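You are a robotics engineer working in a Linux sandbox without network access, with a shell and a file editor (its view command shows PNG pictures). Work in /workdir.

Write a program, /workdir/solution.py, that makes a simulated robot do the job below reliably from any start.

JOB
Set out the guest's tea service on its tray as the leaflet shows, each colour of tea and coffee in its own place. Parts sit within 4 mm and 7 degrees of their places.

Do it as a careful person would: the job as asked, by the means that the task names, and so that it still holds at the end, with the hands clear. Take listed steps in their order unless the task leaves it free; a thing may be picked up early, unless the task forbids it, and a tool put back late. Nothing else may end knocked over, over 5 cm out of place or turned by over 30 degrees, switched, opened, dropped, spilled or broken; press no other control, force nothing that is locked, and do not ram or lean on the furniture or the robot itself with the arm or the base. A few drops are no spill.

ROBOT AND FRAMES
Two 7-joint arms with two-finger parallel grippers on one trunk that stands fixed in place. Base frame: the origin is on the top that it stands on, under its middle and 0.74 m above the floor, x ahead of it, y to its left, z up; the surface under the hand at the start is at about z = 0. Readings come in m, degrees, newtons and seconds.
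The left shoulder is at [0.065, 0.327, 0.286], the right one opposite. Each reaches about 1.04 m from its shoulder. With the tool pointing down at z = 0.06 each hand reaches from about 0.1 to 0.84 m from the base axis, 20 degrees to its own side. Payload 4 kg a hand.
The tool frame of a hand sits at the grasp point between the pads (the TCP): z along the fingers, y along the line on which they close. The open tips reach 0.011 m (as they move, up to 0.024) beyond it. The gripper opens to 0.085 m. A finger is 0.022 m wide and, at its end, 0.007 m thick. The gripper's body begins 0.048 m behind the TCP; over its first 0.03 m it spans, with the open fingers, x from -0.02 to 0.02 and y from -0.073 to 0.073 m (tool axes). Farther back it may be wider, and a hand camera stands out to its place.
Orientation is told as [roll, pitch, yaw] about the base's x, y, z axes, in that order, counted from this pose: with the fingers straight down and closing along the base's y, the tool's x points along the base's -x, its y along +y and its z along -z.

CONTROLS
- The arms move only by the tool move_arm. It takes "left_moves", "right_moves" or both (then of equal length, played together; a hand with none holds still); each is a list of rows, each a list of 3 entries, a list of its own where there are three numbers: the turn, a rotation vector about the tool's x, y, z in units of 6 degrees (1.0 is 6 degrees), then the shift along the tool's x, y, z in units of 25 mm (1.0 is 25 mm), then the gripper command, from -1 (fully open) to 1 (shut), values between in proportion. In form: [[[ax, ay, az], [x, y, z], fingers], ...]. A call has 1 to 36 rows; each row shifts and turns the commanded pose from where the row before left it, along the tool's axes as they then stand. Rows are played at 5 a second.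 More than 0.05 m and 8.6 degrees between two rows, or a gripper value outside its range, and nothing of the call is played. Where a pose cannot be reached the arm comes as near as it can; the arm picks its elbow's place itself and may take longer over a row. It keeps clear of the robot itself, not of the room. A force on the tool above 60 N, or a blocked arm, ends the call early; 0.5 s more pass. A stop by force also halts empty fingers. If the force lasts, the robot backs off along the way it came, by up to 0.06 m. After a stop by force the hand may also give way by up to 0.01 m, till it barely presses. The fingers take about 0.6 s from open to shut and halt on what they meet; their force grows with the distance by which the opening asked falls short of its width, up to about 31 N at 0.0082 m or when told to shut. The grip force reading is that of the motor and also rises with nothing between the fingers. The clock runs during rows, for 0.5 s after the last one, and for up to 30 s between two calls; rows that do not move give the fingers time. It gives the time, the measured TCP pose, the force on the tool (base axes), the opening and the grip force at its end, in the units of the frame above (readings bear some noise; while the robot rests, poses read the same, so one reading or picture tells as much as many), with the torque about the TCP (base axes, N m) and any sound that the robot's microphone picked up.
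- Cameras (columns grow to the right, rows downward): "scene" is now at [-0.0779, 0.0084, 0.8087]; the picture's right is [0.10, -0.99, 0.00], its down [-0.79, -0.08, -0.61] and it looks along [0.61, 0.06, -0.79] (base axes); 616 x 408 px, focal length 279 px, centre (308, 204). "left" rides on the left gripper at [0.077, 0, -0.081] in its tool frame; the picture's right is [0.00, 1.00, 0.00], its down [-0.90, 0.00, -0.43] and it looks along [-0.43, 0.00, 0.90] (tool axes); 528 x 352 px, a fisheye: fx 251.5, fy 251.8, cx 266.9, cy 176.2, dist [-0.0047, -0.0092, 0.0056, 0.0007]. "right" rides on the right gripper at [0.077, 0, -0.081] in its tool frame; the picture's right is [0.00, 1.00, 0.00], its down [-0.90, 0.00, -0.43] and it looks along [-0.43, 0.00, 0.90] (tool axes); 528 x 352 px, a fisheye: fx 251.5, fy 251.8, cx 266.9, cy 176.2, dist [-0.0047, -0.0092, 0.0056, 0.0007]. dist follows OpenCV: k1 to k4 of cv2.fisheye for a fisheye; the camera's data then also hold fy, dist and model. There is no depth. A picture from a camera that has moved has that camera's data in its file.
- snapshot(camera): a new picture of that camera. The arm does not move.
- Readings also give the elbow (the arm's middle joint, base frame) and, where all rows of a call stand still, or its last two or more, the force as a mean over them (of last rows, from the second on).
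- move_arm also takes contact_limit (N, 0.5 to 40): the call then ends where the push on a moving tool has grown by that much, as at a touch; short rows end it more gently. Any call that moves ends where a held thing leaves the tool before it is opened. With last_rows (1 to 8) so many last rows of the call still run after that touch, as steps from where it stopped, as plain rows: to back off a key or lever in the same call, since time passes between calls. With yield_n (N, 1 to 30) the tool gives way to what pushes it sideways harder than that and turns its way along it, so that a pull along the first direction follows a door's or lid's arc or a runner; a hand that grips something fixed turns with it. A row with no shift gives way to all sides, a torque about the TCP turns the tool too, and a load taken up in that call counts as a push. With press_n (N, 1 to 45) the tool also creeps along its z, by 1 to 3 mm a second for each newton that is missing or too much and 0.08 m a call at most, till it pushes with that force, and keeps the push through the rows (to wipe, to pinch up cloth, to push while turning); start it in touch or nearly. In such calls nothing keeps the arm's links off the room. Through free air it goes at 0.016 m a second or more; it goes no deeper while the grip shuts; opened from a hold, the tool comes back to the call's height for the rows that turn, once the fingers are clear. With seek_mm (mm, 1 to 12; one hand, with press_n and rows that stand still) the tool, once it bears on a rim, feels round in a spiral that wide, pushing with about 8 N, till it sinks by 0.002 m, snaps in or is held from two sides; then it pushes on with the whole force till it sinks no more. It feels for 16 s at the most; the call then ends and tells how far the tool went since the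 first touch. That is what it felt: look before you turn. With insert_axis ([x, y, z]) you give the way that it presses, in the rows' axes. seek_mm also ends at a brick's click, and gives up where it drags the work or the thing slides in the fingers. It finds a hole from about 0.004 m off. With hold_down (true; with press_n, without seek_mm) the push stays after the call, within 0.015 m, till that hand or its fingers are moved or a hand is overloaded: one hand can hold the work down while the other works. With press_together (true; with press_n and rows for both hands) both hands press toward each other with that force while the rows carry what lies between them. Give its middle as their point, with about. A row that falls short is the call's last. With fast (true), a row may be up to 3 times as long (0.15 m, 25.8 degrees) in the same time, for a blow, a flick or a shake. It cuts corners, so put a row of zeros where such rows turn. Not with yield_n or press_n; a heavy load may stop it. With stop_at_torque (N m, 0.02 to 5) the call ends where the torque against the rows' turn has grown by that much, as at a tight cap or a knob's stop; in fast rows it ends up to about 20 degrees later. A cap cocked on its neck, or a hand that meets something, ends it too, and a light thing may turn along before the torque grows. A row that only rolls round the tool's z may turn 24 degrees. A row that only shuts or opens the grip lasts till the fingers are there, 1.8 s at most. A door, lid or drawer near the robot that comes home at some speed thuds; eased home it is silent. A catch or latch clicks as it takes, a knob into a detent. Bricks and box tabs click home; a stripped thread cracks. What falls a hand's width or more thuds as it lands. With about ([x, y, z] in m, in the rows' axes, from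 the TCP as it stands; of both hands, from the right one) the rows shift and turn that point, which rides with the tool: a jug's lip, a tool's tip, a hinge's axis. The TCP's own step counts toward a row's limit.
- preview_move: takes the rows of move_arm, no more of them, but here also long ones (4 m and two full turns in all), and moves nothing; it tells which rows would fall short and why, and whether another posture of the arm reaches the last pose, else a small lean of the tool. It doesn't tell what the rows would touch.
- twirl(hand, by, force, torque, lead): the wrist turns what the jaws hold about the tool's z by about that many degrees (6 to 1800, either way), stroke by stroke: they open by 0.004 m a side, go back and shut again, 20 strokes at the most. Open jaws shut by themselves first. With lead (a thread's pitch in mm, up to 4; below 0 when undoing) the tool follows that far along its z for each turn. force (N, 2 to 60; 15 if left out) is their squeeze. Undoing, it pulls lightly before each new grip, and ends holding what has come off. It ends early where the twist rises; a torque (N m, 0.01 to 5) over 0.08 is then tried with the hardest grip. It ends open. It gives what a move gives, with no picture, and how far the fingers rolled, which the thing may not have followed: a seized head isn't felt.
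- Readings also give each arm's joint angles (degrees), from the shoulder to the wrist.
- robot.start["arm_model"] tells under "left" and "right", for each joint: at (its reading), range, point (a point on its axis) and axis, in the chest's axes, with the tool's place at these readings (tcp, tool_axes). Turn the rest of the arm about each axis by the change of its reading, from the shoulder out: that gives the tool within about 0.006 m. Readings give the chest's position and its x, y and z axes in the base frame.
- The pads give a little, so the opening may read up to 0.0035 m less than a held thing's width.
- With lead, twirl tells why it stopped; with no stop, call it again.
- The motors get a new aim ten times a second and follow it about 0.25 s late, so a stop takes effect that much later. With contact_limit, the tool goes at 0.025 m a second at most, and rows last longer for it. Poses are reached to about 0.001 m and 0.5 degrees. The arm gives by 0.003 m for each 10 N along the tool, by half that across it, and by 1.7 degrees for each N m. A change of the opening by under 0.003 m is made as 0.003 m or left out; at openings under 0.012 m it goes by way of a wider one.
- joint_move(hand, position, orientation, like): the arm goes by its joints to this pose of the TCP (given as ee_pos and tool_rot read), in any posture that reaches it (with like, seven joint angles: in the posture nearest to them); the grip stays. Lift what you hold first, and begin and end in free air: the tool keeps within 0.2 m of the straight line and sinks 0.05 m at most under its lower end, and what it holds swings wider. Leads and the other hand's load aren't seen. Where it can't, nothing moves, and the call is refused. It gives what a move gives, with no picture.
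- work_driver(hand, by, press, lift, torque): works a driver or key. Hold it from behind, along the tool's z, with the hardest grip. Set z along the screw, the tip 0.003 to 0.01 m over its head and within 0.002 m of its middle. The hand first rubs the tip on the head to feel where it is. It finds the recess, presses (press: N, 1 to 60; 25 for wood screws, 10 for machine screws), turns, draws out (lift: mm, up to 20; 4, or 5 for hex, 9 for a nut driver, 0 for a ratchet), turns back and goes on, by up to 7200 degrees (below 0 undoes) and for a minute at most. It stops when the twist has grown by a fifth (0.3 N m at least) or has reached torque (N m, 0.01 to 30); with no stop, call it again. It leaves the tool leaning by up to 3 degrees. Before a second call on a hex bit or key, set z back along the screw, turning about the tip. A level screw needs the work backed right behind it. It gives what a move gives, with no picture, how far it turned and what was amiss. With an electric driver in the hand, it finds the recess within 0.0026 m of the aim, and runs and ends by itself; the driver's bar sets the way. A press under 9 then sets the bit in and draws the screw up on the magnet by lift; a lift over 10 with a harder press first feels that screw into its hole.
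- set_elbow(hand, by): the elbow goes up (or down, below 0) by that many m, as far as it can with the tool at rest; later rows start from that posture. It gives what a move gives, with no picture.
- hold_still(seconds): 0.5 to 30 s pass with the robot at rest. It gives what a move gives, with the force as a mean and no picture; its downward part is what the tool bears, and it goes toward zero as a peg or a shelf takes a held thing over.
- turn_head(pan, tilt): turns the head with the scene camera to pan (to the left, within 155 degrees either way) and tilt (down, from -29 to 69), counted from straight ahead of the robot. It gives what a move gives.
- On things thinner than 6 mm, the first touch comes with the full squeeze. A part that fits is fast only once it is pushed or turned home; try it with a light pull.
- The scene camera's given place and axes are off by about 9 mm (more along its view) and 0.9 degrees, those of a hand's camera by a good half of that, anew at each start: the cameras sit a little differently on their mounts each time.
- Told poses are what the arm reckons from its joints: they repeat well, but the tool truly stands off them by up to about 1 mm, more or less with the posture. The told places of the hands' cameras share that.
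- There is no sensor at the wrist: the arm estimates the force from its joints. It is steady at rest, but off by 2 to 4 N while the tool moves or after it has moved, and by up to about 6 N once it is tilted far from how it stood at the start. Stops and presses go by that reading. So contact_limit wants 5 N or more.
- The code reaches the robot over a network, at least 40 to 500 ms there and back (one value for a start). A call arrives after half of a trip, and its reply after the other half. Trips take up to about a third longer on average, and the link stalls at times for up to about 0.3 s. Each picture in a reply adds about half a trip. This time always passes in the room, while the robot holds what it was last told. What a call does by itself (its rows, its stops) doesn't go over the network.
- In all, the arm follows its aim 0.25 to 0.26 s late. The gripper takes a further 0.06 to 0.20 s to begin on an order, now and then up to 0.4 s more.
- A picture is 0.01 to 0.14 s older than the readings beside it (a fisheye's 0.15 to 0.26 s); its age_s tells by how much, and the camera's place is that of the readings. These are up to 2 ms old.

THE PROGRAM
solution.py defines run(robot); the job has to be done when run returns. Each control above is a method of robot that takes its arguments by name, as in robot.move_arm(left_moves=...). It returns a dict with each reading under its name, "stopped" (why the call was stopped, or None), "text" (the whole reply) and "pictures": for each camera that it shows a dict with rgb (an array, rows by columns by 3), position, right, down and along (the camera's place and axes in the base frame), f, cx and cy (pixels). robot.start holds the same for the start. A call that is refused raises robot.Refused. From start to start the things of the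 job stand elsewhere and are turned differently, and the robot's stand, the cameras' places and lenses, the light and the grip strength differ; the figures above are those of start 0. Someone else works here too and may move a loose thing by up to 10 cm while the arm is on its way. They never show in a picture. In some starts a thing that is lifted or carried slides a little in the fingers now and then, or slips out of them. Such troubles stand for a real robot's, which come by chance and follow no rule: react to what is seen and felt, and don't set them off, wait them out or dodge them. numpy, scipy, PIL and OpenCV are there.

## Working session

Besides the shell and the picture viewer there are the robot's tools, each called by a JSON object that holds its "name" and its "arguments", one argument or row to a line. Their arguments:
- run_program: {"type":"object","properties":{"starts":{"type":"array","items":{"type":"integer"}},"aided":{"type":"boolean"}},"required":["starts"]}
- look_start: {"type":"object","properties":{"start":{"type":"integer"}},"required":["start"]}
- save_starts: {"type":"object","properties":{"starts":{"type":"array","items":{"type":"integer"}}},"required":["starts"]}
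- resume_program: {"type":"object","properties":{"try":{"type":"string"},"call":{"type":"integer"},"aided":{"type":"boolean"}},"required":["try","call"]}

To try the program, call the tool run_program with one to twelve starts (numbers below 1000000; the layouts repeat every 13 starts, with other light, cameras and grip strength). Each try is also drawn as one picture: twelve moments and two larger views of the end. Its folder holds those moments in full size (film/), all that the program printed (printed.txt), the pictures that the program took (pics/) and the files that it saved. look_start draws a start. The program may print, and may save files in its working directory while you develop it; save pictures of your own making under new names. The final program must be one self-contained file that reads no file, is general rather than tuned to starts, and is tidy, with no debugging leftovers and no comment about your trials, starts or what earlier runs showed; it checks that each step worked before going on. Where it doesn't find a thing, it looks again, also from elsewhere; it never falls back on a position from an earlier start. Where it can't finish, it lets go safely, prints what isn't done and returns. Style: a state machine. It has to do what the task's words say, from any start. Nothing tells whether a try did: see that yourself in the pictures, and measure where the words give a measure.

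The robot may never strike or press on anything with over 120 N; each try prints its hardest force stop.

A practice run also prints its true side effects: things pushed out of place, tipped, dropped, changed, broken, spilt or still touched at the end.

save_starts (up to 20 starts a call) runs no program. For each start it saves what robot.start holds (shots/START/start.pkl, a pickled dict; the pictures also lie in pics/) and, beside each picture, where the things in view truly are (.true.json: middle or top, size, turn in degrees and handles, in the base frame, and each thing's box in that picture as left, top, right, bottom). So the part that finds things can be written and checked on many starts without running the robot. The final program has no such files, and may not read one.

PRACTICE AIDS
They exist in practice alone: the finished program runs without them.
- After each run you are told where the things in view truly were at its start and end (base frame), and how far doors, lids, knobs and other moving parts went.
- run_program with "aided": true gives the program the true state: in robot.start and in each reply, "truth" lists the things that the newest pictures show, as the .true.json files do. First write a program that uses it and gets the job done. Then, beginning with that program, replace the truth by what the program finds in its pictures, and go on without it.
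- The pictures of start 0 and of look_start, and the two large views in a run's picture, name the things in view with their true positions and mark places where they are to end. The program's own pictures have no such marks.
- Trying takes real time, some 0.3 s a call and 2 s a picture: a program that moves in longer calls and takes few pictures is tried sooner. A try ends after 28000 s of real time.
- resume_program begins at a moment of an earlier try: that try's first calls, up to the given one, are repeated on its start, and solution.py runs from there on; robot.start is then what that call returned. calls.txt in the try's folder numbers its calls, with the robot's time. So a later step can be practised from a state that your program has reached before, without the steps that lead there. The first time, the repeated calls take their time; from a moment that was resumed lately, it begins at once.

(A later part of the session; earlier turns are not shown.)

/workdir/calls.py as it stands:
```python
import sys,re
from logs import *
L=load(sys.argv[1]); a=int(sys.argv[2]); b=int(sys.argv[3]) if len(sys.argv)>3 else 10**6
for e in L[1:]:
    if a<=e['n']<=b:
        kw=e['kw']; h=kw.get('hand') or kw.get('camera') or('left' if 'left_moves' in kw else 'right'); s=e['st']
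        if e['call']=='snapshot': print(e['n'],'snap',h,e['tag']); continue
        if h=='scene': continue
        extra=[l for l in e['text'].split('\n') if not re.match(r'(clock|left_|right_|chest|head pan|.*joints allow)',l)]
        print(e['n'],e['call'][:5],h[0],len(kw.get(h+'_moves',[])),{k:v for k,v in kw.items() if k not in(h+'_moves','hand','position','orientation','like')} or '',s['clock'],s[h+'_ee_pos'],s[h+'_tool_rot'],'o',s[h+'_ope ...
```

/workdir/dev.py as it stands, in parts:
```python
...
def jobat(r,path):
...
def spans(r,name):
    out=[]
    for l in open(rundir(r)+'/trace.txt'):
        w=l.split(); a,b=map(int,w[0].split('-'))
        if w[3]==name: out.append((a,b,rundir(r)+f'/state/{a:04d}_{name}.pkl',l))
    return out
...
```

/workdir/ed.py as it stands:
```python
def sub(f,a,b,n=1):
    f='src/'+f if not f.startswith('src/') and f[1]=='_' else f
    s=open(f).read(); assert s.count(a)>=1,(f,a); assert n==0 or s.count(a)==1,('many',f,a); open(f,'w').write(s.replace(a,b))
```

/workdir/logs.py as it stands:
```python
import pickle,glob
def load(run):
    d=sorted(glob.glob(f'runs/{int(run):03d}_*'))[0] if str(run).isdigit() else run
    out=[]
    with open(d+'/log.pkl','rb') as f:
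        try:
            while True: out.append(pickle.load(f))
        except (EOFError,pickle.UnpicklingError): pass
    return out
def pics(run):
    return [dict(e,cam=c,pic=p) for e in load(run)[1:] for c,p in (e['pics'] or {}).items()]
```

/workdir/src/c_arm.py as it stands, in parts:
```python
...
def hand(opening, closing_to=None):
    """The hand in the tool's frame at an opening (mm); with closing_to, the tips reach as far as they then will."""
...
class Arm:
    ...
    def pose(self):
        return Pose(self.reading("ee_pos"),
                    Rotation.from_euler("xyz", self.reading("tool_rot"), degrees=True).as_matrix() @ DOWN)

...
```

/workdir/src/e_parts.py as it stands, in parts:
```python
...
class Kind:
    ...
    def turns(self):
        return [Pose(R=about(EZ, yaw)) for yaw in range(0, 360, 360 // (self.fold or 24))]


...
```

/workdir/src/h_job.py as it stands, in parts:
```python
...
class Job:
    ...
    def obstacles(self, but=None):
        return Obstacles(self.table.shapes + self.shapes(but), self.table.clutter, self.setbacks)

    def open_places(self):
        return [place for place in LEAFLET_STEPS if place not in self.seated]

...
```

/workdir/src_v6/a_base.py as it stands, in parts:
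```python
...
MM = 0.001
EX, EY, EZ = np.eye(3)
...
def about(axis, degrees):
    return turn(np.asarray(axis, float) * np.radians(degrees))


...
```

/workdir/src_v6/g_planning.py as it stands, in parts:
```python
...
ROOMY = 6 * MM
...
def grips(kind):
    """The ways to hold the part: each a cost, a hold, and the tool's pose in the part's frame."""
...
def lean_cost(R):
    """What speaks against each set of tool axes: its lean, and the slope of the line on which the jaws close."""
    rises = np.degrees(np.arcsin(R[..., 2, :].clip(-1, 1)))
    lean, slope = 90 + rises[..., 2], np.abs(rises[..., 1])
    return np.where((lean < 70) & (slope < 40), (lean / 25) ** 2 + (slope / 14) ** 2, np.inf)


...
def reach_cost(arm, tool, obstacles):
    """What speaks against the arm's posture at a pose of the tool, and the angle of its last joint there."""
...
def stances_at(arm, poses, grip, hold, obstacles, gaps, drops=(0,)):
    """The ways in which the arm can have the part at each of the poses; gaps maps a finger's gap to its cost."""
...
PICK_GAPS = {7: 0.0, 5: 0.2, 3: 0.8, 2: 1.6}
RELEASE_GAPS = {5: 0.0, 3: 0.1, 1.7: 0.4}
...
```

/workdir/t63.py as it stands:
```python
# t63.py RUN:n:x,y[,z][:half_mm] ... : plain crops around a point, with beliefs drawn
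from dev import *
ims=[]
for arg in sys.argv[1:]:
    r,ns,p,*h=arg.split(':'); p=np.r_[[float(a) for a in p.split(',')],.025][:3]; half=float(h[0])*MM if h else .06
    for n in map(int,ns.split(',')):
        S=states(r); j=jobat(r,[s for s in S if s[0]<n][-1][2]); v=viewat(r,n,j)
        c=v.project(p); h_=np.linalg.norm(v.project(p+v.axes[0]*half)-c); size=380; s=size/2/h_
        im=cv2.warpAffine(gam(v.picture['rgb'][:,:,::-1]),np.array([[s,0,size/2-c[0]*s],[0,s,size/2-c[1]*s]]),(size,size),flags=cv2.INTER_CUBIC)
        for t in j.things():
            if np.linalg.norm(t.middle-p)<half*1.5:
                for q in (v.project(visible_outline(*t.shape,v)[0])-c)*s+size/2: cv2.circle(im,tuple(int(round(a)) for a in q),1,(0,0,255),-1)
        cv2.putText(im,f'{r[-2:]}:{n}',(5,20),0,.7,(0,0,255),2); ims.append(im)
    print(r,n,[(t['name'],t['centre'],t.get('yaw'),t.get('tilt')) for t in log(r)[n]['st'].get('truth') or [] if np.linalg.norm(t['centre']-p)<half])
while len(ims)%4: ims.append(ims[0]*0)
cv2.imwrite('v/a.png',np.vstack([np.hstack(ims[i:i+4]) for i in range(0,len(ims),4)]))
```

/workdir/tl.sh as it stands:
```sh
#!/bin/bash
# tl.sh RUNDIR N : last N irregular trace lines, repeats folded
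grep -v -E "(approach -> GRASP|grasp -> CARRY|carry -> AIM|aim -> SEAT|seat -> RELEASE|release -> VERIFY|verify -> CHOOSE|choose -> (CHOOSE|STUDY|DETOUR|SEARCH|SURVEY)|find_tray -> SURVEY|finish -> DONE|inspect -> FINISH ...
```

```bash
cd /workdir && cat src/f_finding.py
```

```text
# --------------------------------------------------------------------------- the table and what stands on it

CELL = 3 * MM
TILE = 0.05
TABLE_HUE = Hue((0.055, -0.085), (0.08, -0.125), 0.02)
MAT_HUE = Hue((-0.11, 0.11), (-0.16, 0.15), 0.025)


def tints(views, points, hue, blur=1.0, bridge=1):
    """For each view and point: how like the hue the picture is there, and how much that view counts.

    Gaps in the colour of up to bridge pixels are filled."""
    likeness, weights = [], []
    for view in views:
        at = view.cells(view.project(points))
        filled = cv2.morphologyEx(view.likeness(hue), cv2.MORPH_CLOSE, np.ones((bridge, bridge), np.uint8))
        likeness.append(cv2.GaussianBlur(filled, (0, 0), blur)[at])
        weights.append(np.float32(~view.blocked[at] / np.linalg.norm(points - view.eye, axis=1) ** 2))
    return np.array(likeness), np.array(weights)


def mean_tint(views, points, hue, blur=1.0, bridge=1):
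    likeness, weights = tints(views, points, hue, blur, bridge)
    return (likeness * weights).sum(axis=0) / (weights.sum(axis=0) + 1)


def clearance(points, shapes, enough=0.03):
    """The least distance from the points to the shapes (pairs of solid and pose), up to enough."""
    least = enough
    for solid, pose in shapes:
        near = points[np.linalg.norm(points - pose(solid.middle), axis=1) < solid.reach + least]
        if len(near):
            least = min(least, solid.distance(pose.inverse(near)).min())
    return least


class Table:
    """What stays put: the top, the tray, the mats, the leaflet, and things that are no part of the job."""

    def __init__(self, tray, views):
        self.tray = tray
        self.frame = tray @ Pose([-0.45, -0.7, 0])
        self.size = (250, 440)
        self.cells = self.frame(np.array(list(np.ndindex(*self.size, 1))) * CELL)
        self.leaflet = self.find_leaflet(views)
        self.mats = self.find_mats(views)
        self.holders = {}
        taken = self.under([(TRAY, tray), *self.mats], 6 * MM)
        bare = self.opened(mean_tint(views, self.cells, TABLE_HUE) > 0.5) | taken
        labels, _ = ndimage.label(bare)
        self.top = np.zeros(self.size, bool)
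        self.top[ndimage.find_objects(labels)[labels[self.index(tray.p)] - 1]] = True
        local = self.leaflet.inverse(self.cells)
        self.behind_leaflet = ((local[:, 2] < 0) & (np.abs(local[:, 1]) < 0.216)).reshape(self.size)
        self.clutter = np.zeros((0, 3))

    def index(self, points):
        at = np.round(self.frame.inverse(points)[..., :2] / CELL).astype(int)
        return at[..., 0].clip(0, self.size[0] - 1), at[..., 1].clip(0, self.size[1] - 1)

    def opened(self, mask, size=3):
        return ndimage.binary_opening(mask.reshape(self.size), np.ones((size, size)))

    def under(self, shapes, margin):
        """The cells that the shapes stand over."""
        mask = np.zeros(self.size, np.uint8)
        for solid, pose in shapes:
            cv2.fillConvexPoly(mask, cv2.convexHull(np.c_[self.index(pose(solid.skin))[::-1]].astype(np.int32)), 1)
        return ndimage.distance_transform_edt(mask == 0) * CELL <= margin

    def find_leaflet(self, views):
        shifts, best = grid(0.07, 0.1, 4 * MM), []
        for yaw in np.arange(-12, 12.1, 1.2):
            pose = self.tray @ Pose([-0.19, 0, 8 * MM], about(EZ, yaw) @ about(EY, 59))
            fits, seen = np.sum([agreement(LEAFLET, pose, view, shifts, 80) for view in views], axis=0)
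            score = fits / (seen + 0.2)
            best.append((score.max(), pose.shifted(shifts[score.argmax()])))
        score, pose = max(best, key=lambda pair: pair[0])
        if score < 0.2:
            raise Trouble("the leaflet's stand was not found")
        return align(LEAFLET, pose, views, (10, 10, 0, 0, 0, 3)).pose

    def find_mats(self, views):
        labels, count = ndimage.label(self.opened(mean_tint(views, self.cells + EZ * MAT, MAT_HUE) > 0.4))
        patches = [self.cells[labels.ravel() == label] for label in range(1, count + 1)]
        mats = []
        for side in (-1, 1):
            own = [patch for patch in patches
                   if len(patch) > 150 and 0.15 < side * self.tray.inverse(patch.mean(axis=0))[1] < 0.46]
            if own:
                centre, size, yaw = cv2.minAreaRect(np.vstack(own)[:, :2].astype(np.float32))
                x, y = (np.array(size) + CELL) / 2 / MM
                mats.append((Solid(Block((-x, -y, 0), (x, y, MAT / MM))), level(*centre, 0, yaw)))
        return mats

    def map_clutter(self, views, things):
        """Notes where things stand that are no part of the job, from the colour of the top."""
        bare = np.zeros(len(self.cells), bool)
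        for hue, z in ((TABLE_HUE, 0.0), (MAT_HUE, MAT)):
            likeness, weights = tints(views, self.cells + EZ * z, hue)
            bare |= ((likeness > 0.3) & (weights > 0)).any(axis=0)
        known = self.under([(TRAY, self.tray), *self.mats, *(thing.shape for thing in things)], 12 * MM)
        strange = (~bare & (weights > 0).any(axis=0)).reshape(self.size) & ~known & ~self.behind_leaflet
        strange = self.opened(strange & ndimage.binary_erosion(self.top, iterations=5), 5)
        spread = np.indices(self.size).sum(axis=0) % 2 == 0
        self.clutter = np.vstack([self.cells[(strange & spread).ravel()] + EZ * z for z in (0.02, 0.04, 0.06, 0.08)])

    def inside_mat(self, points):
        """How far the points lie inside a mat's border; below zero outside."""
        return np.max([np.full(len(points), -1.0)] + [(mat.pieces[0].half - np.abs(pose.inverse(points)))[:, :2].min(axis=1)
                                                      for mat, pose in self.mats], axis=0)

    def on_tray(self, point):
        return bool((np.abs(self.tray.inverse(point)) < TRAY.pieces[0].half)[:2].all())

    def supports(self, points):
        """The lowest and the highest level at which a part may stand at each of the points."""
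        local, inside = self.tray.inverse(points), self.inside_mat(points)
        deck = np.max([(np.abs(local - piece.middle) < piece.half)[:, :2].all(axis=1) * 2 * piece.half[2]
                       for piece in TRAY.pieces], axis=0)
        return np.c_[np.where(deck > 0, 7.5 * MM, MAT * (inside > 6 * MM)), np.maximum(deck, MAT * (inside > -0.02))]

    @property
    def shapes(self):
        return [(TRAY, self.tray), (LEAFLET_STAND, self.leaflet), *self.mats, *self.holders.values()]


# --------------------------------------------------------------------------- finding the parts

def best_views(views, point, most=3):
    """The views that show a point best, each with a weight."""
    weighed = [(view.eye[2] ** 0.5 / np.linalg.norm(view.eye - point) ** 2.5, view) for view in views
               if view.sees(point + grid(0.02, 0.02, 0.02)).mean() > 0.3]
    weighed = sorted(weighed, key=lambda pair: -pair[0])[:most]
    return [(weight / weighed[0][0], view) for weight, view in weighed]


def edge_fits(solid, pose, view, others=()):
    """How well each visible point of the outline lies on an edge of the picture, from -1 to 1."""
    points, tangents = visible_outline(solid, pose, view, others)
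    if len(points) < 3:
        return np.zeros(0)
    pixels, normals, _ = view.trace(points, tangents)
    return (view.flow[view.cells(pixels)] * doubled(normals)).sum(axis=1)


def evidence(kind, pose, views, others=()):
    """How well the pictures bear out the part at this pose: its edges, its colour, and how much of it shows."""
    edges = colour = shown = tinted = 0.0
    for weight, view in best_views(views, pose(kind.solid.middle)):
        fits = edge_fits(kind.solid, pose, view, others)
        share = weight / len(kind.solid.outline(pose.inverse(view.eye))[0])
        edges, shown = edges + share * fits.sum(), shown + share * len(fits)
        core = pose(kind.solid.core)
        core = core[unhidden(core, view, others)]
        colour += weight * view.likeness(kind.hue, view.cells(view.project(core))).sum()
        tinted += weight * len(core)
    return edges / (shown + 0.05), colour / (tinted + 2), shown


def merit(kind, pose, views, others=()):
    """One figure for the evidence. Colour counts less with a cup, whose inside may lie in deep shade."""
    edges, colour, shown = evidence(kind, pose, views, others)
    return edges * min(1.0, (0.8 if kind.body else 0.5) + colour / 0.7) if shown > 0.2 else 0.0


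def judged(kind, fit, views, others, favour):
    """The part at a fitted pose, its figures scaled by how likely such a pose is: the more upright the likelier."""
    score, favour = merit(kind, fit.pose, views, others), favour * (1 - fit.pose.tilt / 2500)
    return Thing(kind, fit.pose, favour * score, favour * (score + fit.support))


def likeliest(things):
    return max(things, key=lambda thing: thing.rank)


def stances(kind, fallen):
    """The ways a part may be turned, standing or lying."""
    step = np.degrees(4.5 * MM / kind.solid.reach)
    on_end = np.arange(0, 360 / kind.fold, step) if kind.fold > 1 else [0]
    if fallen:
        return [about(EZ, yaw) @ about(EY, tilt) @ about(EZ, 90) for tilt in kind.lying
                for yaw in (np.arange(0, 360, 1.4 * step) if tilt < 180 else on_end)]
    return [about(EZ, yaw) for yaw in on_end]


def rest_height(solid, R):
    return -(solid.skin @ R[2]).min()


def resting(kind, spots, turns):
    """The part's poses on each of the spots, turned to each of the given axes."""
    return [Pose(spot - R @ kind.solid.middle * [1, 1, 0] + EZ * rest_height(kind.body or kind.solid, R), R)
            for spot in spots for R in turns]


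def suspects(kind, fallen, cells, views, table):
    """The poses at which the part's outline and colour best match the pictures, best first."""
    body, turns = kind.body or kind.solid, stances(kind, fallen)
    if kind.thin and not fallen:
        cells = cells[table.inside_mat(cells) > 0.01]
    if not turns or not len(cells):
        return []
    floors = table.supports(cells)
    height = rest_height(body, turns[0]) + body.core.mean(axis=0) @ turns[0][2]
    middles = cells + EZ * (floors.mean(axis=1) + height)[:, None]
    tint = mean_tint(views, middles, kind.hue, blur=2.0, bridge={CARTON: 21, BOTTLE: 1 + 44 * fallen}.get(body, 1))
    chosen = np.flatnonzero(tint > 0.18)
    keys = np.floor(cells[chosen, :2] / TILE) @ [1000, 1]
    tiles = sorted((chosen[keys == key] for key in np.unique(keys)), key=lambda tile: -np.sort(tint[tile])[-30:].sum())
    found = []
    for tile in tiles[:200 if len(turns) == 1 else 20]:
        twice = tile[floors[tile, 1] > floors[tile, 0]]
        spots = np.vstack([cells[tile] + EZ * floors[tile, :1], cells[twice] + EZ * floors[twice, 1:]])
        centre, seeing, best = spots.mean(axis=0), best_views(views, middles[tile].mean(axis=0)), []
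        for R in turns:
            pose = Pose(centre - R @ body.middle * [1, 1, 0] + EZ * rest_height(body, R), R)
            total, shown = np.zeros(len(spots)), 0.25
            for weight, view in seeing:
                fits, seen = agreement(body, pose, view, spots - centre, most=50)
                total, shown = total + weight * fits, shown + weight * seen
            score = total / shown + 0.2 * tint[np.r_[tile, twice]]
            best.append((score.max(), pose.shifted(spots[score.argmax()] - centre)))
        found += sorted(best, key=lambda pair: -pair[0])[:3 if fallen else 1]
    return [pose for _, pose in sorted(found, key=lambda pair: -pair[0])]


def with_handle(pose, views):
    """Turns a cup about its axis to where the pictures show its handle: by its edges, and as white beside the cup."""
    def score(turned):
        total = 0.0
        for view in views:
            rod = turned(HANDLE.pieces[0].points)
            rod = rod[unhidden(rod + 0.1 * unit(rod - view.eye), view, [(CUP_BODY, pose)])]
            total += (edge_fits(HANDLE, turned, view, [(CUP_BODY, pose)]) - 0.2).sum()
            total += 0.6 * (view.likeness(WHITE, view.cells(view.project(rod))) - 0.5).sum()
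        return total

    turns = [pose @ Pose(R=about(EZ, spin)) for spin in range(0, 360, 5)]
    return max((turned for turned in turns if turned(HANDLE.skin)[:, 2].min() > -6 * MM), key=score, default=pose)


def right_way_up(thing, pose, views):
    """A plate's pose, or that turned top for foot: as its notch or print shows, or else as it was before."""
    solid, sign = thing.kind.solid, np.array(thing.kind.sign) * MM
    facing = [view for view in views
              if view.sees(pose(solid.core)).all() and abs(unit(view.eye - pose.p) @ pose.R[:, 1]) > 0.6]

    def score(choice):
        return (sum(np.linalg.norm(view.flow[view.cells(view.project(choice(sign)))], axis=1).sum() for view in facing),
                choice.R[:, 2] @ thing.pose.R[:, 2])

    return max((pose, pose @ Pose(2 * solid.middle, about(EX, 180))), key=score)


def afloat(solid, pose, table):
    """How far the part's lowest point lies over the levels at which it may rest there, or under them."""
    skin = pose(solid.skin)
    lowest = skin[skin[:, 2].argmin()]
    low, high = table.supports(lowest[None])[0]
    return lowest[2] - np.clip(lowest[2], low, low if 5 < pose.tilt < 35 and not table.on_tray(lowest) else high)


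def nearest_rest(kind, R):
    """The axes nearest to R with which the part rests on a level top."""
    axis, tilts = R[:, 2], (0, *kind.lying)
    if kind.fold > 1:
        axis, tilts = max([*R.T, *-R.T], key=lambda side: side[2]), (0,)
    tilt = angle_between(axis, EZ)
    return about(unit(np.cross(EZ, axis)), min(tilts, key=lambda rest: abs(rest - tilt)) - tilt) @ R


def settle(kind, pose, views, table, others=(), spans=(4, 2.5, 1.5, 1.5)):
    """Fits a part to the pictures: at rest on the level under it, unless another pose is clearly better."""
    solid, middle = kind.solid, pose(kind.solid.middle)
    views = [view for _, view in best_views(views, middle)]
    floors, spin = table.supports(middle[None])[0], 6 if kind.fold else 0
    flats = resting(kind, [np.r_[middle[:2], floor] for floor in np.unique(floors)], [nearest_rest(kind, pose.R)])
    if solid is CARTON and views:
        shifts = grid(0.012, 0.012, 0.002)
        flats += [flat.shifted(shifts[sum(agreement(solid, flat, view, shifts)[0] for view in views).argmax()])
                  for flat in flats]
    if kind.thin and abs(pose.R[2, 0]) > 0.95:
        edge, foot = np.cross(flats[0].R[:, 1], EZ), np.r_[middle[:2], floors[0]]
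        flats += [flats[0].turned(edge * np.radians(lean), foot) for lean in (-6, -3, 3, 6)]
    starts, fits = [pose], []
    for flat in flats:
        fit = align(solid, flat, views, (6, 6, 0, 0, 0, 8 if 35 < flat.tilt < 145 else spin), spans, others)
        fits.append(judged(kind, fit, views, others, 1.06))
    if pose.tilt < 35 and floors[0] < floors[1] and not kind.thin:
        flat = likeliest(fits).pose
        for yaw in range(0, 360, 45):
            astride = flat.turned(about(EZ, yaw) @ EX * (floors[1] - floors[0]) / solid.reach * 0.7, flat(solid.middle))
            astride = astride.at_height(floors[0] + rest_height(solid, astride.R))
            starts.append(align(solid, astride, views, (6, 6, 0, 0, 0, 0), spans, others).pose)
    for start in starts:
        fit = align(solid, start, views, (6, 6, 4, 10, 10, spin), spans if start is pose else spans[-3:], others, start.R)
        gap = afloat(solid, fit.pose, table) / MM
        off_rest = max(angle_between(fit.pose.R[:, 2], flats[0].R[:, 2]), angle_between(fit.pose.R[2], flats[0].R[2]))
        if abs(gap) > 3.5 or off_rest > 4:
            skin = fit.pose(solid.skin)
            propped = np.ptp(table.supports(skin)) > 0 or clearance(skin, others) < 5 * MM
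            favour = np.interp(gap, (-12, -2, 2, 10), (0.65, 1, 1, 0.88)) * (1 if propped else 0.88)
            fits.append(judged(kind, fit, views, others, favour))
    return likeliest(fits)


def follow_up(kind, pose, views, table, others):
    """The part fitted from a suspect pose: a list of one, or of none if the pictures do not bear it out at all."""
    if kind.body:
        seeing = [view for _, view in best_views(views, pose.p)]
        pose = with_handle(align(kind.body, pose, seeing, (6, 6, 3, 4, 4, 0), axes=pose.R).pose, seeing)
    return [settle(kind, pose, views, table, others)] if merit(kind, pose, views, others) > 0.15 else []


def rivals(thing, views, table, others):
    """Fits of the part about where it was seen, but resting another way up."""
    def differs(pose):
        return angle_between(pose.R[:, 2], thing.pose.R[:, 2]) > 30

    cells, fits = table.cells[np.linalg.norm((table.cells - thing.middle)[:, :2], axis=1) < 0.02], []
    for fallen in (False, True):
        for pose in list(filter(differs, suspects(thing.kind, fallen, cells, views, table)))[:4]:
            fits += follow_up(thing.kind, pose, views, table, others)
    return [fit for fit in fits if differs(fit.pose)]


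@lru_cache(maxsize=None)
def attitudes(kind):
    """Axes that are spread evenly over all the ways in which the part can be turned."""
    step = min(np.degrees(9 * MM / kind.solid.reach), 15)
    return [about(EZ, yaw) @ about(EY, tilt) @ about(EZ, spin) for tilt in np.arange(step / 2, 180, step)
            for yaw in np.arange(0, 360, step / np.sin(np.radians(tilt)))
            for spin in (np.arange(0, 360 / kind.fold, step) if kind.fold > 1 else [0])]


def tumbled(kind, point, views, table, others):
    """Fits of a part near the point, however it may lean."""
    body, seeing = kind.body or kind.solid, [view for _, view in best_views(views, point)]
    if not seeing:
        return []
    soft, ray = [view.softened() for view in seeing], unit(point - seeing[0].eye)
    deep = np.vstack([grid(3 * MM, 3 * MM, 3 * MM) + ray * depth * MM for depth in range(-24, 25, 4)])
    poses = [Pose(point - R @ body.middle, R) for R in attitudes(kind)]
    for looks, shifts, keep in ((soft[:1], grid(0.016, 0.016, 0.004), 80), (soft, deep, 16)):
        scores = [sum(agreement(body, pose, view, shifts, 50)[0] for view in looks) for pose in poses]
        poses = [poses[i].shifted(shifts[scores[i].argmax()]) for i in np.argsort(-np.max(scores, axis=1))[:keep]]
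    fits = [align(body, pose, seeing, (6, 6, 6, 10, 10, 10 * (kind.fold > 1)), (6, 4, 2.5, 1.5), others, pose.R)
            for pose in poses]
    return [thing for fit in sorted(fits, key=lambda fit: -fit.support)[:3]
            for thing in follow_up(kind, fit.pose, views, table, others)]


def seated(place, tray, views, others, favour=1.12):
    """The part with its foot in its place, where it may lean a little: a list of one, if the pictures show it there."""
    kind, fits = place.kind, []
    views = [view for _, view in best_views(views, place.on(tray).p)]
    for lean in (0, -2.5, 2.5) if kind is WELCOME else (0,):
        start = place.on(tray) @ Pose(R=about(EX, lean))
        slack = (1.2, 1.2, 0.3, 1.5, 1.5, {0: 0, 2: 0.5}.get(kind.fold, 4))
        fit = align(kind.solid, start, views, slack, (5, 3, 1.5, 1.5), others, pivot=start.p)
        fits.append(judged(kind, fit, views, others, favour))
    return [likeliest(fits)] if likeliest(fits).merit > 0.35 * favour else []


def overlap(thing, other):
    """Whether two parts claim the same room."""
    apart = np.linalg.norm(thing.middle - other.middle)
    return apart < 0.015 or apart < 0.15 and any(
        clearance(a.pose(np.vstack([a.kind.solid.core, a.kind.solid.skin])), [b.shape]) < -1.2 * MM - 0.04 * apart
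        for a, b in ((thing, other), (other, thing)))


def detect(wanted, views, table, known, near=None):
    """Looks in the views for the wanted parts (a list of kinds), clear of the known ones: standing, lying, then leaning."""
    found, guesses = [], []
    for fallen, leaning, enough in ((False, False, 0.52), (True, False, 0.4), (True, True, 0.45)):
        missing = list(wanted)
        for thing in found:
            missing.remove(thing.kind)
        free = ndimage.binary_dilation(table.top, iterations=2) & ~table.behind_leaflet
        cells = table.cells[(free & ~table.under([thing.shape for thing in known + found], 0)).ravel()]
        if near is not None:
            cells = cells[np.linalg.norm((cells - near)[:, :2], axis=1) < 0.16]
        for kind in dict.fromkeys(missing):
            for pose in suspects(kind, fallen, cells, views, table)[:1 if leaning else 2 * missing.count(kind) + 3]:
                others = [thing.shape for thing in known + found if np.linalg.norm(thing.pose.p - pose.p) < 0.15]
                if leaning:
                    guesses += tumbled(kind, pose(kind.solid.middle), views, table, others)
                else:
                    guesses += follow_up(kind, pose, views, table, others)
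        for guess in sorted(guesses, key=lambda thing: -thing.rank):
            if guess.merit > enough and guess.kind in missing and not any(overlap(guess, other) for other in known + found):
                missing.remove(guess.kind)
                found.append(guess)
    return found


def in_hand(thing, held, view, keen):
    """The held part's pose in the tool's frame, from a picture.

    The part may have slid along the pads or swung about the line between them; keen takes any sign of that.
    A heavy part that was picked up from its side is likely to have swung."""
    kind, solid, pose, closing = thing.kind, thing.kind.solid, view.tool @ held, view.tool.R[:, 1]
    endwise = abs(closing @ pose.R[:, 2]) > 0.7
    upright = view.tool.R[:, 2] if endwise else pose.R[:, 2]
    axes, spin = np.c_[np.cross(closing, upright), closing, upright], 3 * (kind.fold == 1 and not endwise)
    most_doubt = 0.08 if thing.fallen and kind in (COFFEE_CUP, WATER) else 1.0

    def fitted(start, slack):
        fit = align(solid, start, [view], slack, (5, 3, 1.5, 1.5), axes=axes, pivot=start(solid.middle * EZ))
        return merit(kind, fit.pose, [view]) + 0.1 * np.log(fit.count + 1), fit.pose

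    if kind.thin and abs(closing @ pose.R[:, 1]) > 0.7:
        return held
    steady = fitted(pose, (1.0, 0.5, 0, 0, 0, spin))
    shifts, starts = grid(0.014, 0.014, 0.002)[:, :2] @ view.tool.R[:, ::2].T, [pose]
    for swing in range(-60, 61, 4):
        swung = pose.turned(closing * np.radians(swing), view.tool(EZ * 0.01))
        fits, seen = agreement(solid, swung, view, shifts)
        starts.append(swung.shifted(shifts[(fits / (seen + 0.4) - 3 * np.linalg.norm(shifts, axis=1)).argmax()]))
    choices = [(steady[0] + 0.06 * (not keen), steady[1])]
    for start in starts:
        score, slid = fitted(start, (3, 0.4, 4, 0, 6, spin))
        moved = slid.apart(pose, solid.core)
        choices.append((score - min(6 * moved + (moved / 0.035) ** 2, most_doubt), slid))
    return view.tool.inverse @ max(choices, key=lambda pair: pair[0])[1]
```

```bash
cd /workdir && python3 t63.py 029_start73:498,500,502,504:0.578,0.241,0.023:80; python3 - <<'E'
from t67 import *
r='029_start73'
a,b,f,l=spans(r,'detour')[-1]
j=jobat(r,f); t=j.subject
print(t.pose.p,t.pose.tilt,t.pose.R[:,2],j.tray.p,[ (p.p, m.pieces[0].half) for m,p in j.table.mats])
ob=j.obstacles(but=t)
for c,h,g in grips(t.kind):
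  for T in t.kind.turns[::2]:
    s=t.pose@T; tool=s@g
    gaps=ob.gaps(hand(38,34),tool,ROOMY)
    print((tool.p).round(3),'lean',round(float(lean_cost(tool.R)),1),'reach',round(reach_cost(j.arms[1],tool,ob)[0],1),'gap',(gaps.min()/MM).round(1),gaps.argmin())
print(len(ob.shapes))
goals=j.goals(j.open_places()[0])
for c,h,g in grips(t.kind):
    print([round(s.cost,1) for s in stances_at(j.arms[1],goals,g,h,ob,RELEASE_GAPS)])
    print([round(s.cost,1) for s in stances_at(j.arms[1],[t.pose@T for T in t.kind.turns],g,h,ob,PICK_GAPS)])
E
```

```text
029_start73 504 []
[0.5752 0.2492 0.0531] 162.9472888697791 [ 0.0818 -0.2816 -0.956 ] [0.5234 0.4513 0.    ] [(array([0.5544, 0.1384, 0.    ]), array([0.1102, 0.1587, 0.0045])), (array([0.5531, 0.7477, 0.    ]), array([0.159 , 0.1095, 0.0045]))]
[0.612 0.244 0.023] lean inf reach inf gap -278.8 0
[0.609 0.227 0.028] lean inf reach inf gap -277.4 0
[0.598 0.213 0.031] lean inf reach inf gap -272.6 0
[0.581 0.207 0.031] lean inf reach inf gap -271.3 0
[0.563 0.21  0.029] lean inf reach inf gap -278.5 0
[0.55  0.22  0.025] lean inf reach inf gap -282.1 0
[0.544 0.236 0.02 ] lean inf reach inf gap -285.9 0
[0.547 0.253 0.015] lean inf reach inf gap -293.1 0
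[0.558 0.267 0.012] lean inf reach inf gap -292.9 0
[0.575 0.273 0.012] lean inf reach inf gap -290.6 0
[0.592 0.27  0.014] lean inf reach inf gap -291.6 0
[0.606 0.26  0.018] lean inf reach inf gap -285.6 0
[0.544 0.236 0.02 ] lean inf reach inf gap -282.5 0
[0.547 0.253 0.015] lean inf reach inf gap -290.5 0
[0.558 0.267 0.012] lean inf reach inf gap -291.7 0
[0.575 0.273 0.012] lean inf reach inf gap -291.3 0
[0.592 0.27  0.014] lean inf reach inf gap -293.9 0
[0.606 0.26  0.018] lean inf reach inf gap -288.9 0
[0.612 0.244 0.023] lean inf reach inf gap -282.3 0
[0.609 0.227 0.028] lean inf reach inf gap -280.0 0
[0.598 0.213 0.031] lean inf reach inf gap -273.8 0
[0.581 0.207 0.031] lean inf reach inf gap -270.7 0
[0.563 0.21  0.029] lean inf reach inf gap -276.2 0
[0.55  0.22  0.025] lean inf reach inf gap -278.8 0
28
[np.float64(1.7), np.float64(3.1), np.float64(2.7), np.float64(2.7), np.float64(1.2), np.float64(1.2), np.float64(1.2), np.float64(1.2), np.float64(1.2), np.float64(1.3), np.float64(8.1), np.float64(4.6), np.float64(1.4), np.float64(1.3), np.float64(1.3), np.float64(1.2), np.float64(1.2), np.float64(1.2), np.float64(1.2), np.float64(1.2), np.float64(1.2)]
[]
[np.float64(4.4), np.float64(1.2), np.float64(1.2), np.float64(2.7), np.float64(2.7), np.float64(1.2), np.float64(1.2), np.float64(1.3), np.float64(1.3), np.float64(1.4), np.float64(1.4), np.float64(1.3), np.float64(1.3), np.float64(1.2), np.float64(1.2), np.float64(1.2), np.float64(1.2), np.float64(7.9)]
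[]
```

View /workdir/v/a.png

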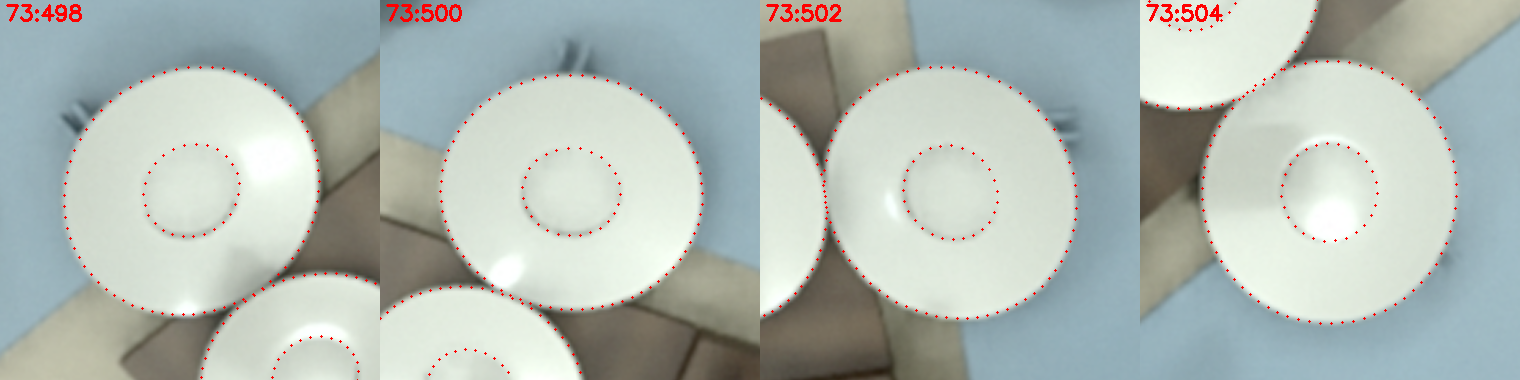

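```bash
cd /workdir && python3 - <<'E'
from ed import sub
sub('f_finding.py','''    step = min(np.degrees(9 * MM / kind.solid.reach), 15)
    return [about(EZ, yaw) @ about(EY, tilt) @ about(EZ, spin) for tilt in np.arange(step / 2, 180, step)''','''    step, most = min(np.degrees(9 * MM / kind.solid.reach), 15), 180 if kind.lying else 50
    return [about(EZ, yaw) @ about(EY, tilt) @ about(EZ, spin) for tilt in np.arange(step / 2, most, step)''')
E
cat t66.py; python3 t66.py 029_start73:search:488; python3 t66.py 029_start73:study:496
```

```text
# t66.py RUN:state:n ... : offline find/study on the views of that state, then the chain of plans as if each move worked
from dev import *
def d(t,P): return f"{P(t.kind.solid.middle).round(3)} z{P.R[:,2].round(2)} y{P.R[:,1].round(2)}"
for arg in sys.argv[1:]:
    r,name,n=arg.split(':'); a,b,f,l=[s for s in spans(r,name) if s[0]==int(n)][0]
    j=jobat(r,f); V=[viewat(r,n,j) for n in snaps(r,a,b)]; j.look_at=lambda *a:V; j.use=lambda a:None; t0=time.time()
    for k in list(j.tries):
        if isinstance(k,(tuple,Place)): del j.tries[k]
    print('==',arg); st=getattr(j,name)(); n0=len(j.seated); fresh=True
    for i in range(14):
        if st is State.STUDY:
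            if fresh: st=j.study(); fresh=False
            else: j.subject.studied=True; st=State.CHOOSE
        elif st is State.APPROACH:
            p=j.plan; t=p.thing; fresh=False
            print(f"  {time.time()-t0:.0f}s {t.kind.name} {p.arm.side} c{p.cost:.1f} w{p.hold.width} from {d(t,t.pose)} tool{(t.pose@p.grip).R[:,2].round(2)}\n        to {d(t,p.goal)} tool{(p.goal@p.grip).R[:,2].round(2)} open {p.taking},{p.leaving}",'PLACE'*bool(p.place)); t0=time.time()
            if p.place: break
            t.pose,t.studied=p.goal,False; j.tries[t.kind,'set aside']+=1; st=State.CHOOSE
        elif st in(State.CHOOSE,State.DETOUR): st=getattr(j,st.name.lower())()
        else: print('  ->',st); break
== 029_start73:search:488
  3s saucer left c0.5 w34 from [0.578 0.241 0.025] z[-0.07  0.27  0.96] y[-0.89 -0.45  0.06] tool[ 0.07 -0.27 -0.96]
        to [0.486 0.18  0.019] z[0. 0. 1.] y[-0.97  0.26 -0.  ] tool[-0. -0. -1.] open 48,44 
  2s saucer left c1.2 w34 from [0.486 0.18  0.019] z[0. 0. 1.] y[-0.97  0.26 -0.  ] tool[-0. -0. -1.]
        to [0.589 0.454 0.017] z[-0.  0.  1.] y[-0.96 -0.26 -0.  ] tool[ 0. -0. -1.] open 48,44 PLACE
== 029_start73:study:496
  3s saucer left c0.5 w34 from [0.578 0.241 0.025] z[-0.06  0.28  0.96] y[-0.91 -0.42  0.06] tool[ 0.06 -0.28 -0.96]
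        to [0.486 0.18  0.019] z[0. 0. 1.] y[-0.97  0.26  0.  ] tool[-0. -0. -1.] open 48,44 
  2s saucer left c1.2 w34 from [0.486 0.18  0.019] z[0. 0. 1.] y[-0.97  0.26  0.  ] tool[-0. -0. -1.]
        to [0.589 0.454 0.017] z[-0.  0.  1.] y[-0.96 -0.26 -0.  ] tool[ 0. -0. -1.] open 48,44 PLACE
```

```bash
cd /workdir && ./tl.sh 029_start66 200 | tr ';' '\n' | head -50 | cut -c1-150; python3 calls.py runs/029_start66 44 56 | cut -c1-190
```

```text
6-38 survey -> CHOOSE []
38-38 choose -> APPROACH lower divider left cost 0.1 at [0.419 0.623 0.025] tilt 0 lean 0,0
51-54 seat -> SQUARE_UP
54-56 square_up -> CARRY
59-62 seat -> SQUARE_UP
62-64 square_up -> CARRY
67-70 seat -> SQUARE_UP
70-72 square_up -> CARRY
75-78 seat -> SQUARE_UP
78-80 square_up -> CARRY
83-86 seat -> SQUARE_UP
86-88 square_up -> CARRY
91-94 seat -> SQUARE_UP
94-96 square_up -> CARRY
99-102 seat -> SQUARE_UP
102-104 square_up -> CARRY
107-110 seat -> SQUARE_UP
110-112 square_up -> CARRY
115-118 seat -> SQUARE_UP
118-120 square_up -> CARRY
123-126 seat -> SQUARE_UP
126-128 square_up -> CARRY
131-134 seat -> SQUARE_UP
134-136 square_up -> CARRY
139-142 seat -> SQUARE_UP
142-144 square_up -> CARRY
147-150 seat -> TROUBLE the lower divider does not go in
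150-150 recover -> CARRY
160-171 S
171-171 choose -> APPROACH lower divider left cost 0.2 at [0.42 0.624 0.025] tilt 0 lean 0,0
184-187 seat -> SQUARE_UP
187-189 square_up -> CARRY
199-199 choose -> APPROACH upper divider left cost 0.2 at [0.48 0.623 0.029] tilt 0 lean 0,0
213-216 seat -> SQUARE_UP
216-218 square_up -> CARRY
228-228 choose -> APPROACH breakfast tea left cost 0.2 at [0.548 0.663 0.034] tilt 0 lean 0,0
249-249 choose -> APPROACH mint tea left cost 0.2 at [0.485 0.711 0.034] tilt 0 lean 0,0
263-266 seat -> AIM
274-274 choose -> APPROACH camomile tea left cost 1.2 at [0.551 0.598 0.034] tilt 0 lean 0,0
295-295 choose -> APPROACH berry tea left cost 3.0 at [0.466 0.77 0.034] tilt 0 lean 0,0
316-316 choose -> APPROACH milk pot left cost 0.7 at [0.733 0.654 0.013] tilt 0 lean 10,10
337-337 choose -> APPROACH milk pot left cost 3.0 at [0.654 0.72 0.022] tilt 0 lean 10,10
358-358 choose -> APPROACH teal capsule left cost 0.5 at [0.613 0.591 0.023] tilt 0 lean 0,0
379-390 S
390-390 choose -> APPROACH teal capsule left cost 2.4 at [0.719 0.723 0.023] tilt 0 lean 20,20
390-395 A!
395-395 D
417-428 S
428-428 choose -> APPROACH teal capsule left cost 1.0 at [0.68 0.74 0.023] tilt 0 lean 10,10
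448-448 choose -> APPROACH gold capsule left cost 0.5 at [0.613 0.663 0.023] tilt 0 lean 0,0
44 move_ l 3  137.8 [0.4194, 0.6219, 0.1043] [0.1, 0.0, -89.8] o 0.0168 0.0 F [1.3, 0.7, -1.5]   
45 move_ l 2  138.9 [0.4193, 0.6222, 0.0891] [0.0, 0.0, -89.9] o 0.0168 0.1 F [-0.1, 1.9, 0.0]   
46 move_ l 11 {'contact_limit': 6.0} 141.9 [0.4194, 0.6224, 0.0496] [0.0, 0.0, -89.9] o 0.0168 0.1 F [-0.1, 1.7, -0.9]   
47 snap left grasp:lower divider
48 move_ l 3  144.1 [0.4195, 0.6225, 0.0499] [0.0, 0.1, -89.9] o 0.0027 17.5 F [0.0, 1.6, -0.8]   
49 move_ l 3  145.6 [0.4198, 0.6225, 0.0621] [0.1, 0.1, -89.9] o 0.0035 0.1 F [0.1, 0.4, -2.7]   
50 move_ l 21  150.6 [0.4583, 0.4726, 0.0848] [0.0, 0.0, -89.9] o 0.0027 17.2 F [-0.6, 0.4, -0.2]   
51 snap left aim:lower divider
52 move_ l 2  152.2 [0.4584, 0.4727, 0.085] [0.0, 0.1, -89.8] o 0.0027 17.3 F [-0.7, 0.4, -0.2]   
53 move_ l 34 {'contact_limit': 6.0} 157.7 [0.459, 0.4733, 0.0609] [0.0, 0.1, -89.9] o 0.0027 17.4 F [2.3, 0.1, 0.2]  stopped in row 24 (left hand): the force on the tool changed by as much 
54 move_ l 7  159.8 [0.4585, 0.4721, 0.0845] [0.0, 0.1, -89.8] o 0.0027 18.4 F [-0.4, -0.1, -2.0]   
55 move_ l 14  163.4 [0.4585, 0.3644, 0.093] [0.0, 0.1, -89.9] o 0.0027 17.8 F [1.0, 0.0, -1.8]   
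56 move_ l 27 {'contact_limit': 12.0} 167.8 [0.4598, 0.3641, 0.0789] [0.4, 0.1, -89.8] o 0.0027 17.7 F [1.5, 1.5, -1.7]  stopped in row 18 (left hand): the force on the tool changed by as mu
```

```bash
cd /workdir && ./tl.sh 029_start75 300 | tr ';' '\n' | grep -v -E "seat -> AIM" | sed -n 8,45p | cut -c1-150; grep -c "seat -> AIM" runs/029_start75/trace.txt
```

```text
163-163 choose -> APPROACH milk pot left cost 0.1 at [0.697 0.437 0.013] tilt 0 lean 0,0
184-184 choose -> APPROACH milk pot left cost 3.2 at [0.612 0.835 0.022] tilt 0 lean 10,10
205-205 choose -> APPROACH teal capsule left cost 0.5 at [0.612 0.691 0.023] tilt 0 lean 0,0
226-226 choose -> APPROACH teal capsule left cost 3.5 at [0.635 0.893 0.014] tilt 0 lean 20,20
239-240 aim -> CARRY
247-248 aim -> CARRY
258-265 S
265-265 choose -> APPROACH teal capsule left cost 2.5 at [0.675 0.845 0.023] tilt 0 lean 20,20
277-278 aim -> CARRY
285-286 aim -> CARRY
296-303 S
303-303 choose -> APPROACH teal capsule left cost 2.5 at [0.676 0.847 0.023] tilt 0 lean 20,20
315-316 aim -> CARRY
331-338 S
338-338 choose -> APPROACH teal capsule left cost 2.5 at [0.676 0.847 0.023] tilt 0 lean 20,20
399-402 seat -> TROUBLE the teal capsule does not go in
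402-402 recover -> CARRY
416-423 S
423-423 choose -> APPROACH teal capsule left cost 4.1 at [0.676 0.846 0.023] tilt 0 lean 20,20
484-487 seat -> TROUBLE the teal capsule does not go in
487-487 recover -> CARRY
498-505 S
505-505 choose -> APPROACH teal capsule left cost 5.8 at [0.678 0.846 0.023] tilt 0 lean 30,30
525-525 choose -> APPROACH gold capsule left cost 1.0 at [0.612 0.763 0.023] tilt 0 lean 10,10
546-546 choose -> APPROACH gold capsule left cost 1.3 at [0.676 0.702 0.023] tilt 0 lean 10,10
567-567 choose -> APPROACH water bottle left cost 0.0 at [0.307 0.195 0.066] tilt 0 lean 0,0
588-588 choose -> APPROACH water bottle left cost 0.0 at [0.511 0.237 0.075] tilt 0 lean 0,0
609-609 choose -> APPROACH welcome card left cost 0.2 at [0.589 0.236 0.051] tilt 0 lean 0,0
630-630 choose -> APPROACH saucer left cost 1.2 at [0.448 0.116 0.019] tilt 0 lean 0,0
653-653 choose -> APPROACH saucer left cost 1.2 at [0.573 0.116 0.019] tilt 0 lean 0,0
677-677 choose -> APPROACH cup left cost 0.9 at [0.698 0.227 0.037] tilt 0 lean 0,0
699-710 S
710-710 D
732-744 S
744-744 D
764-775 S
775-775 choose -> APPROACH cup left cost 0.4 at [0.602 0.108 0.037] tilt 0 lean 0,0
796-796 choose -> INSPECT
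28
```

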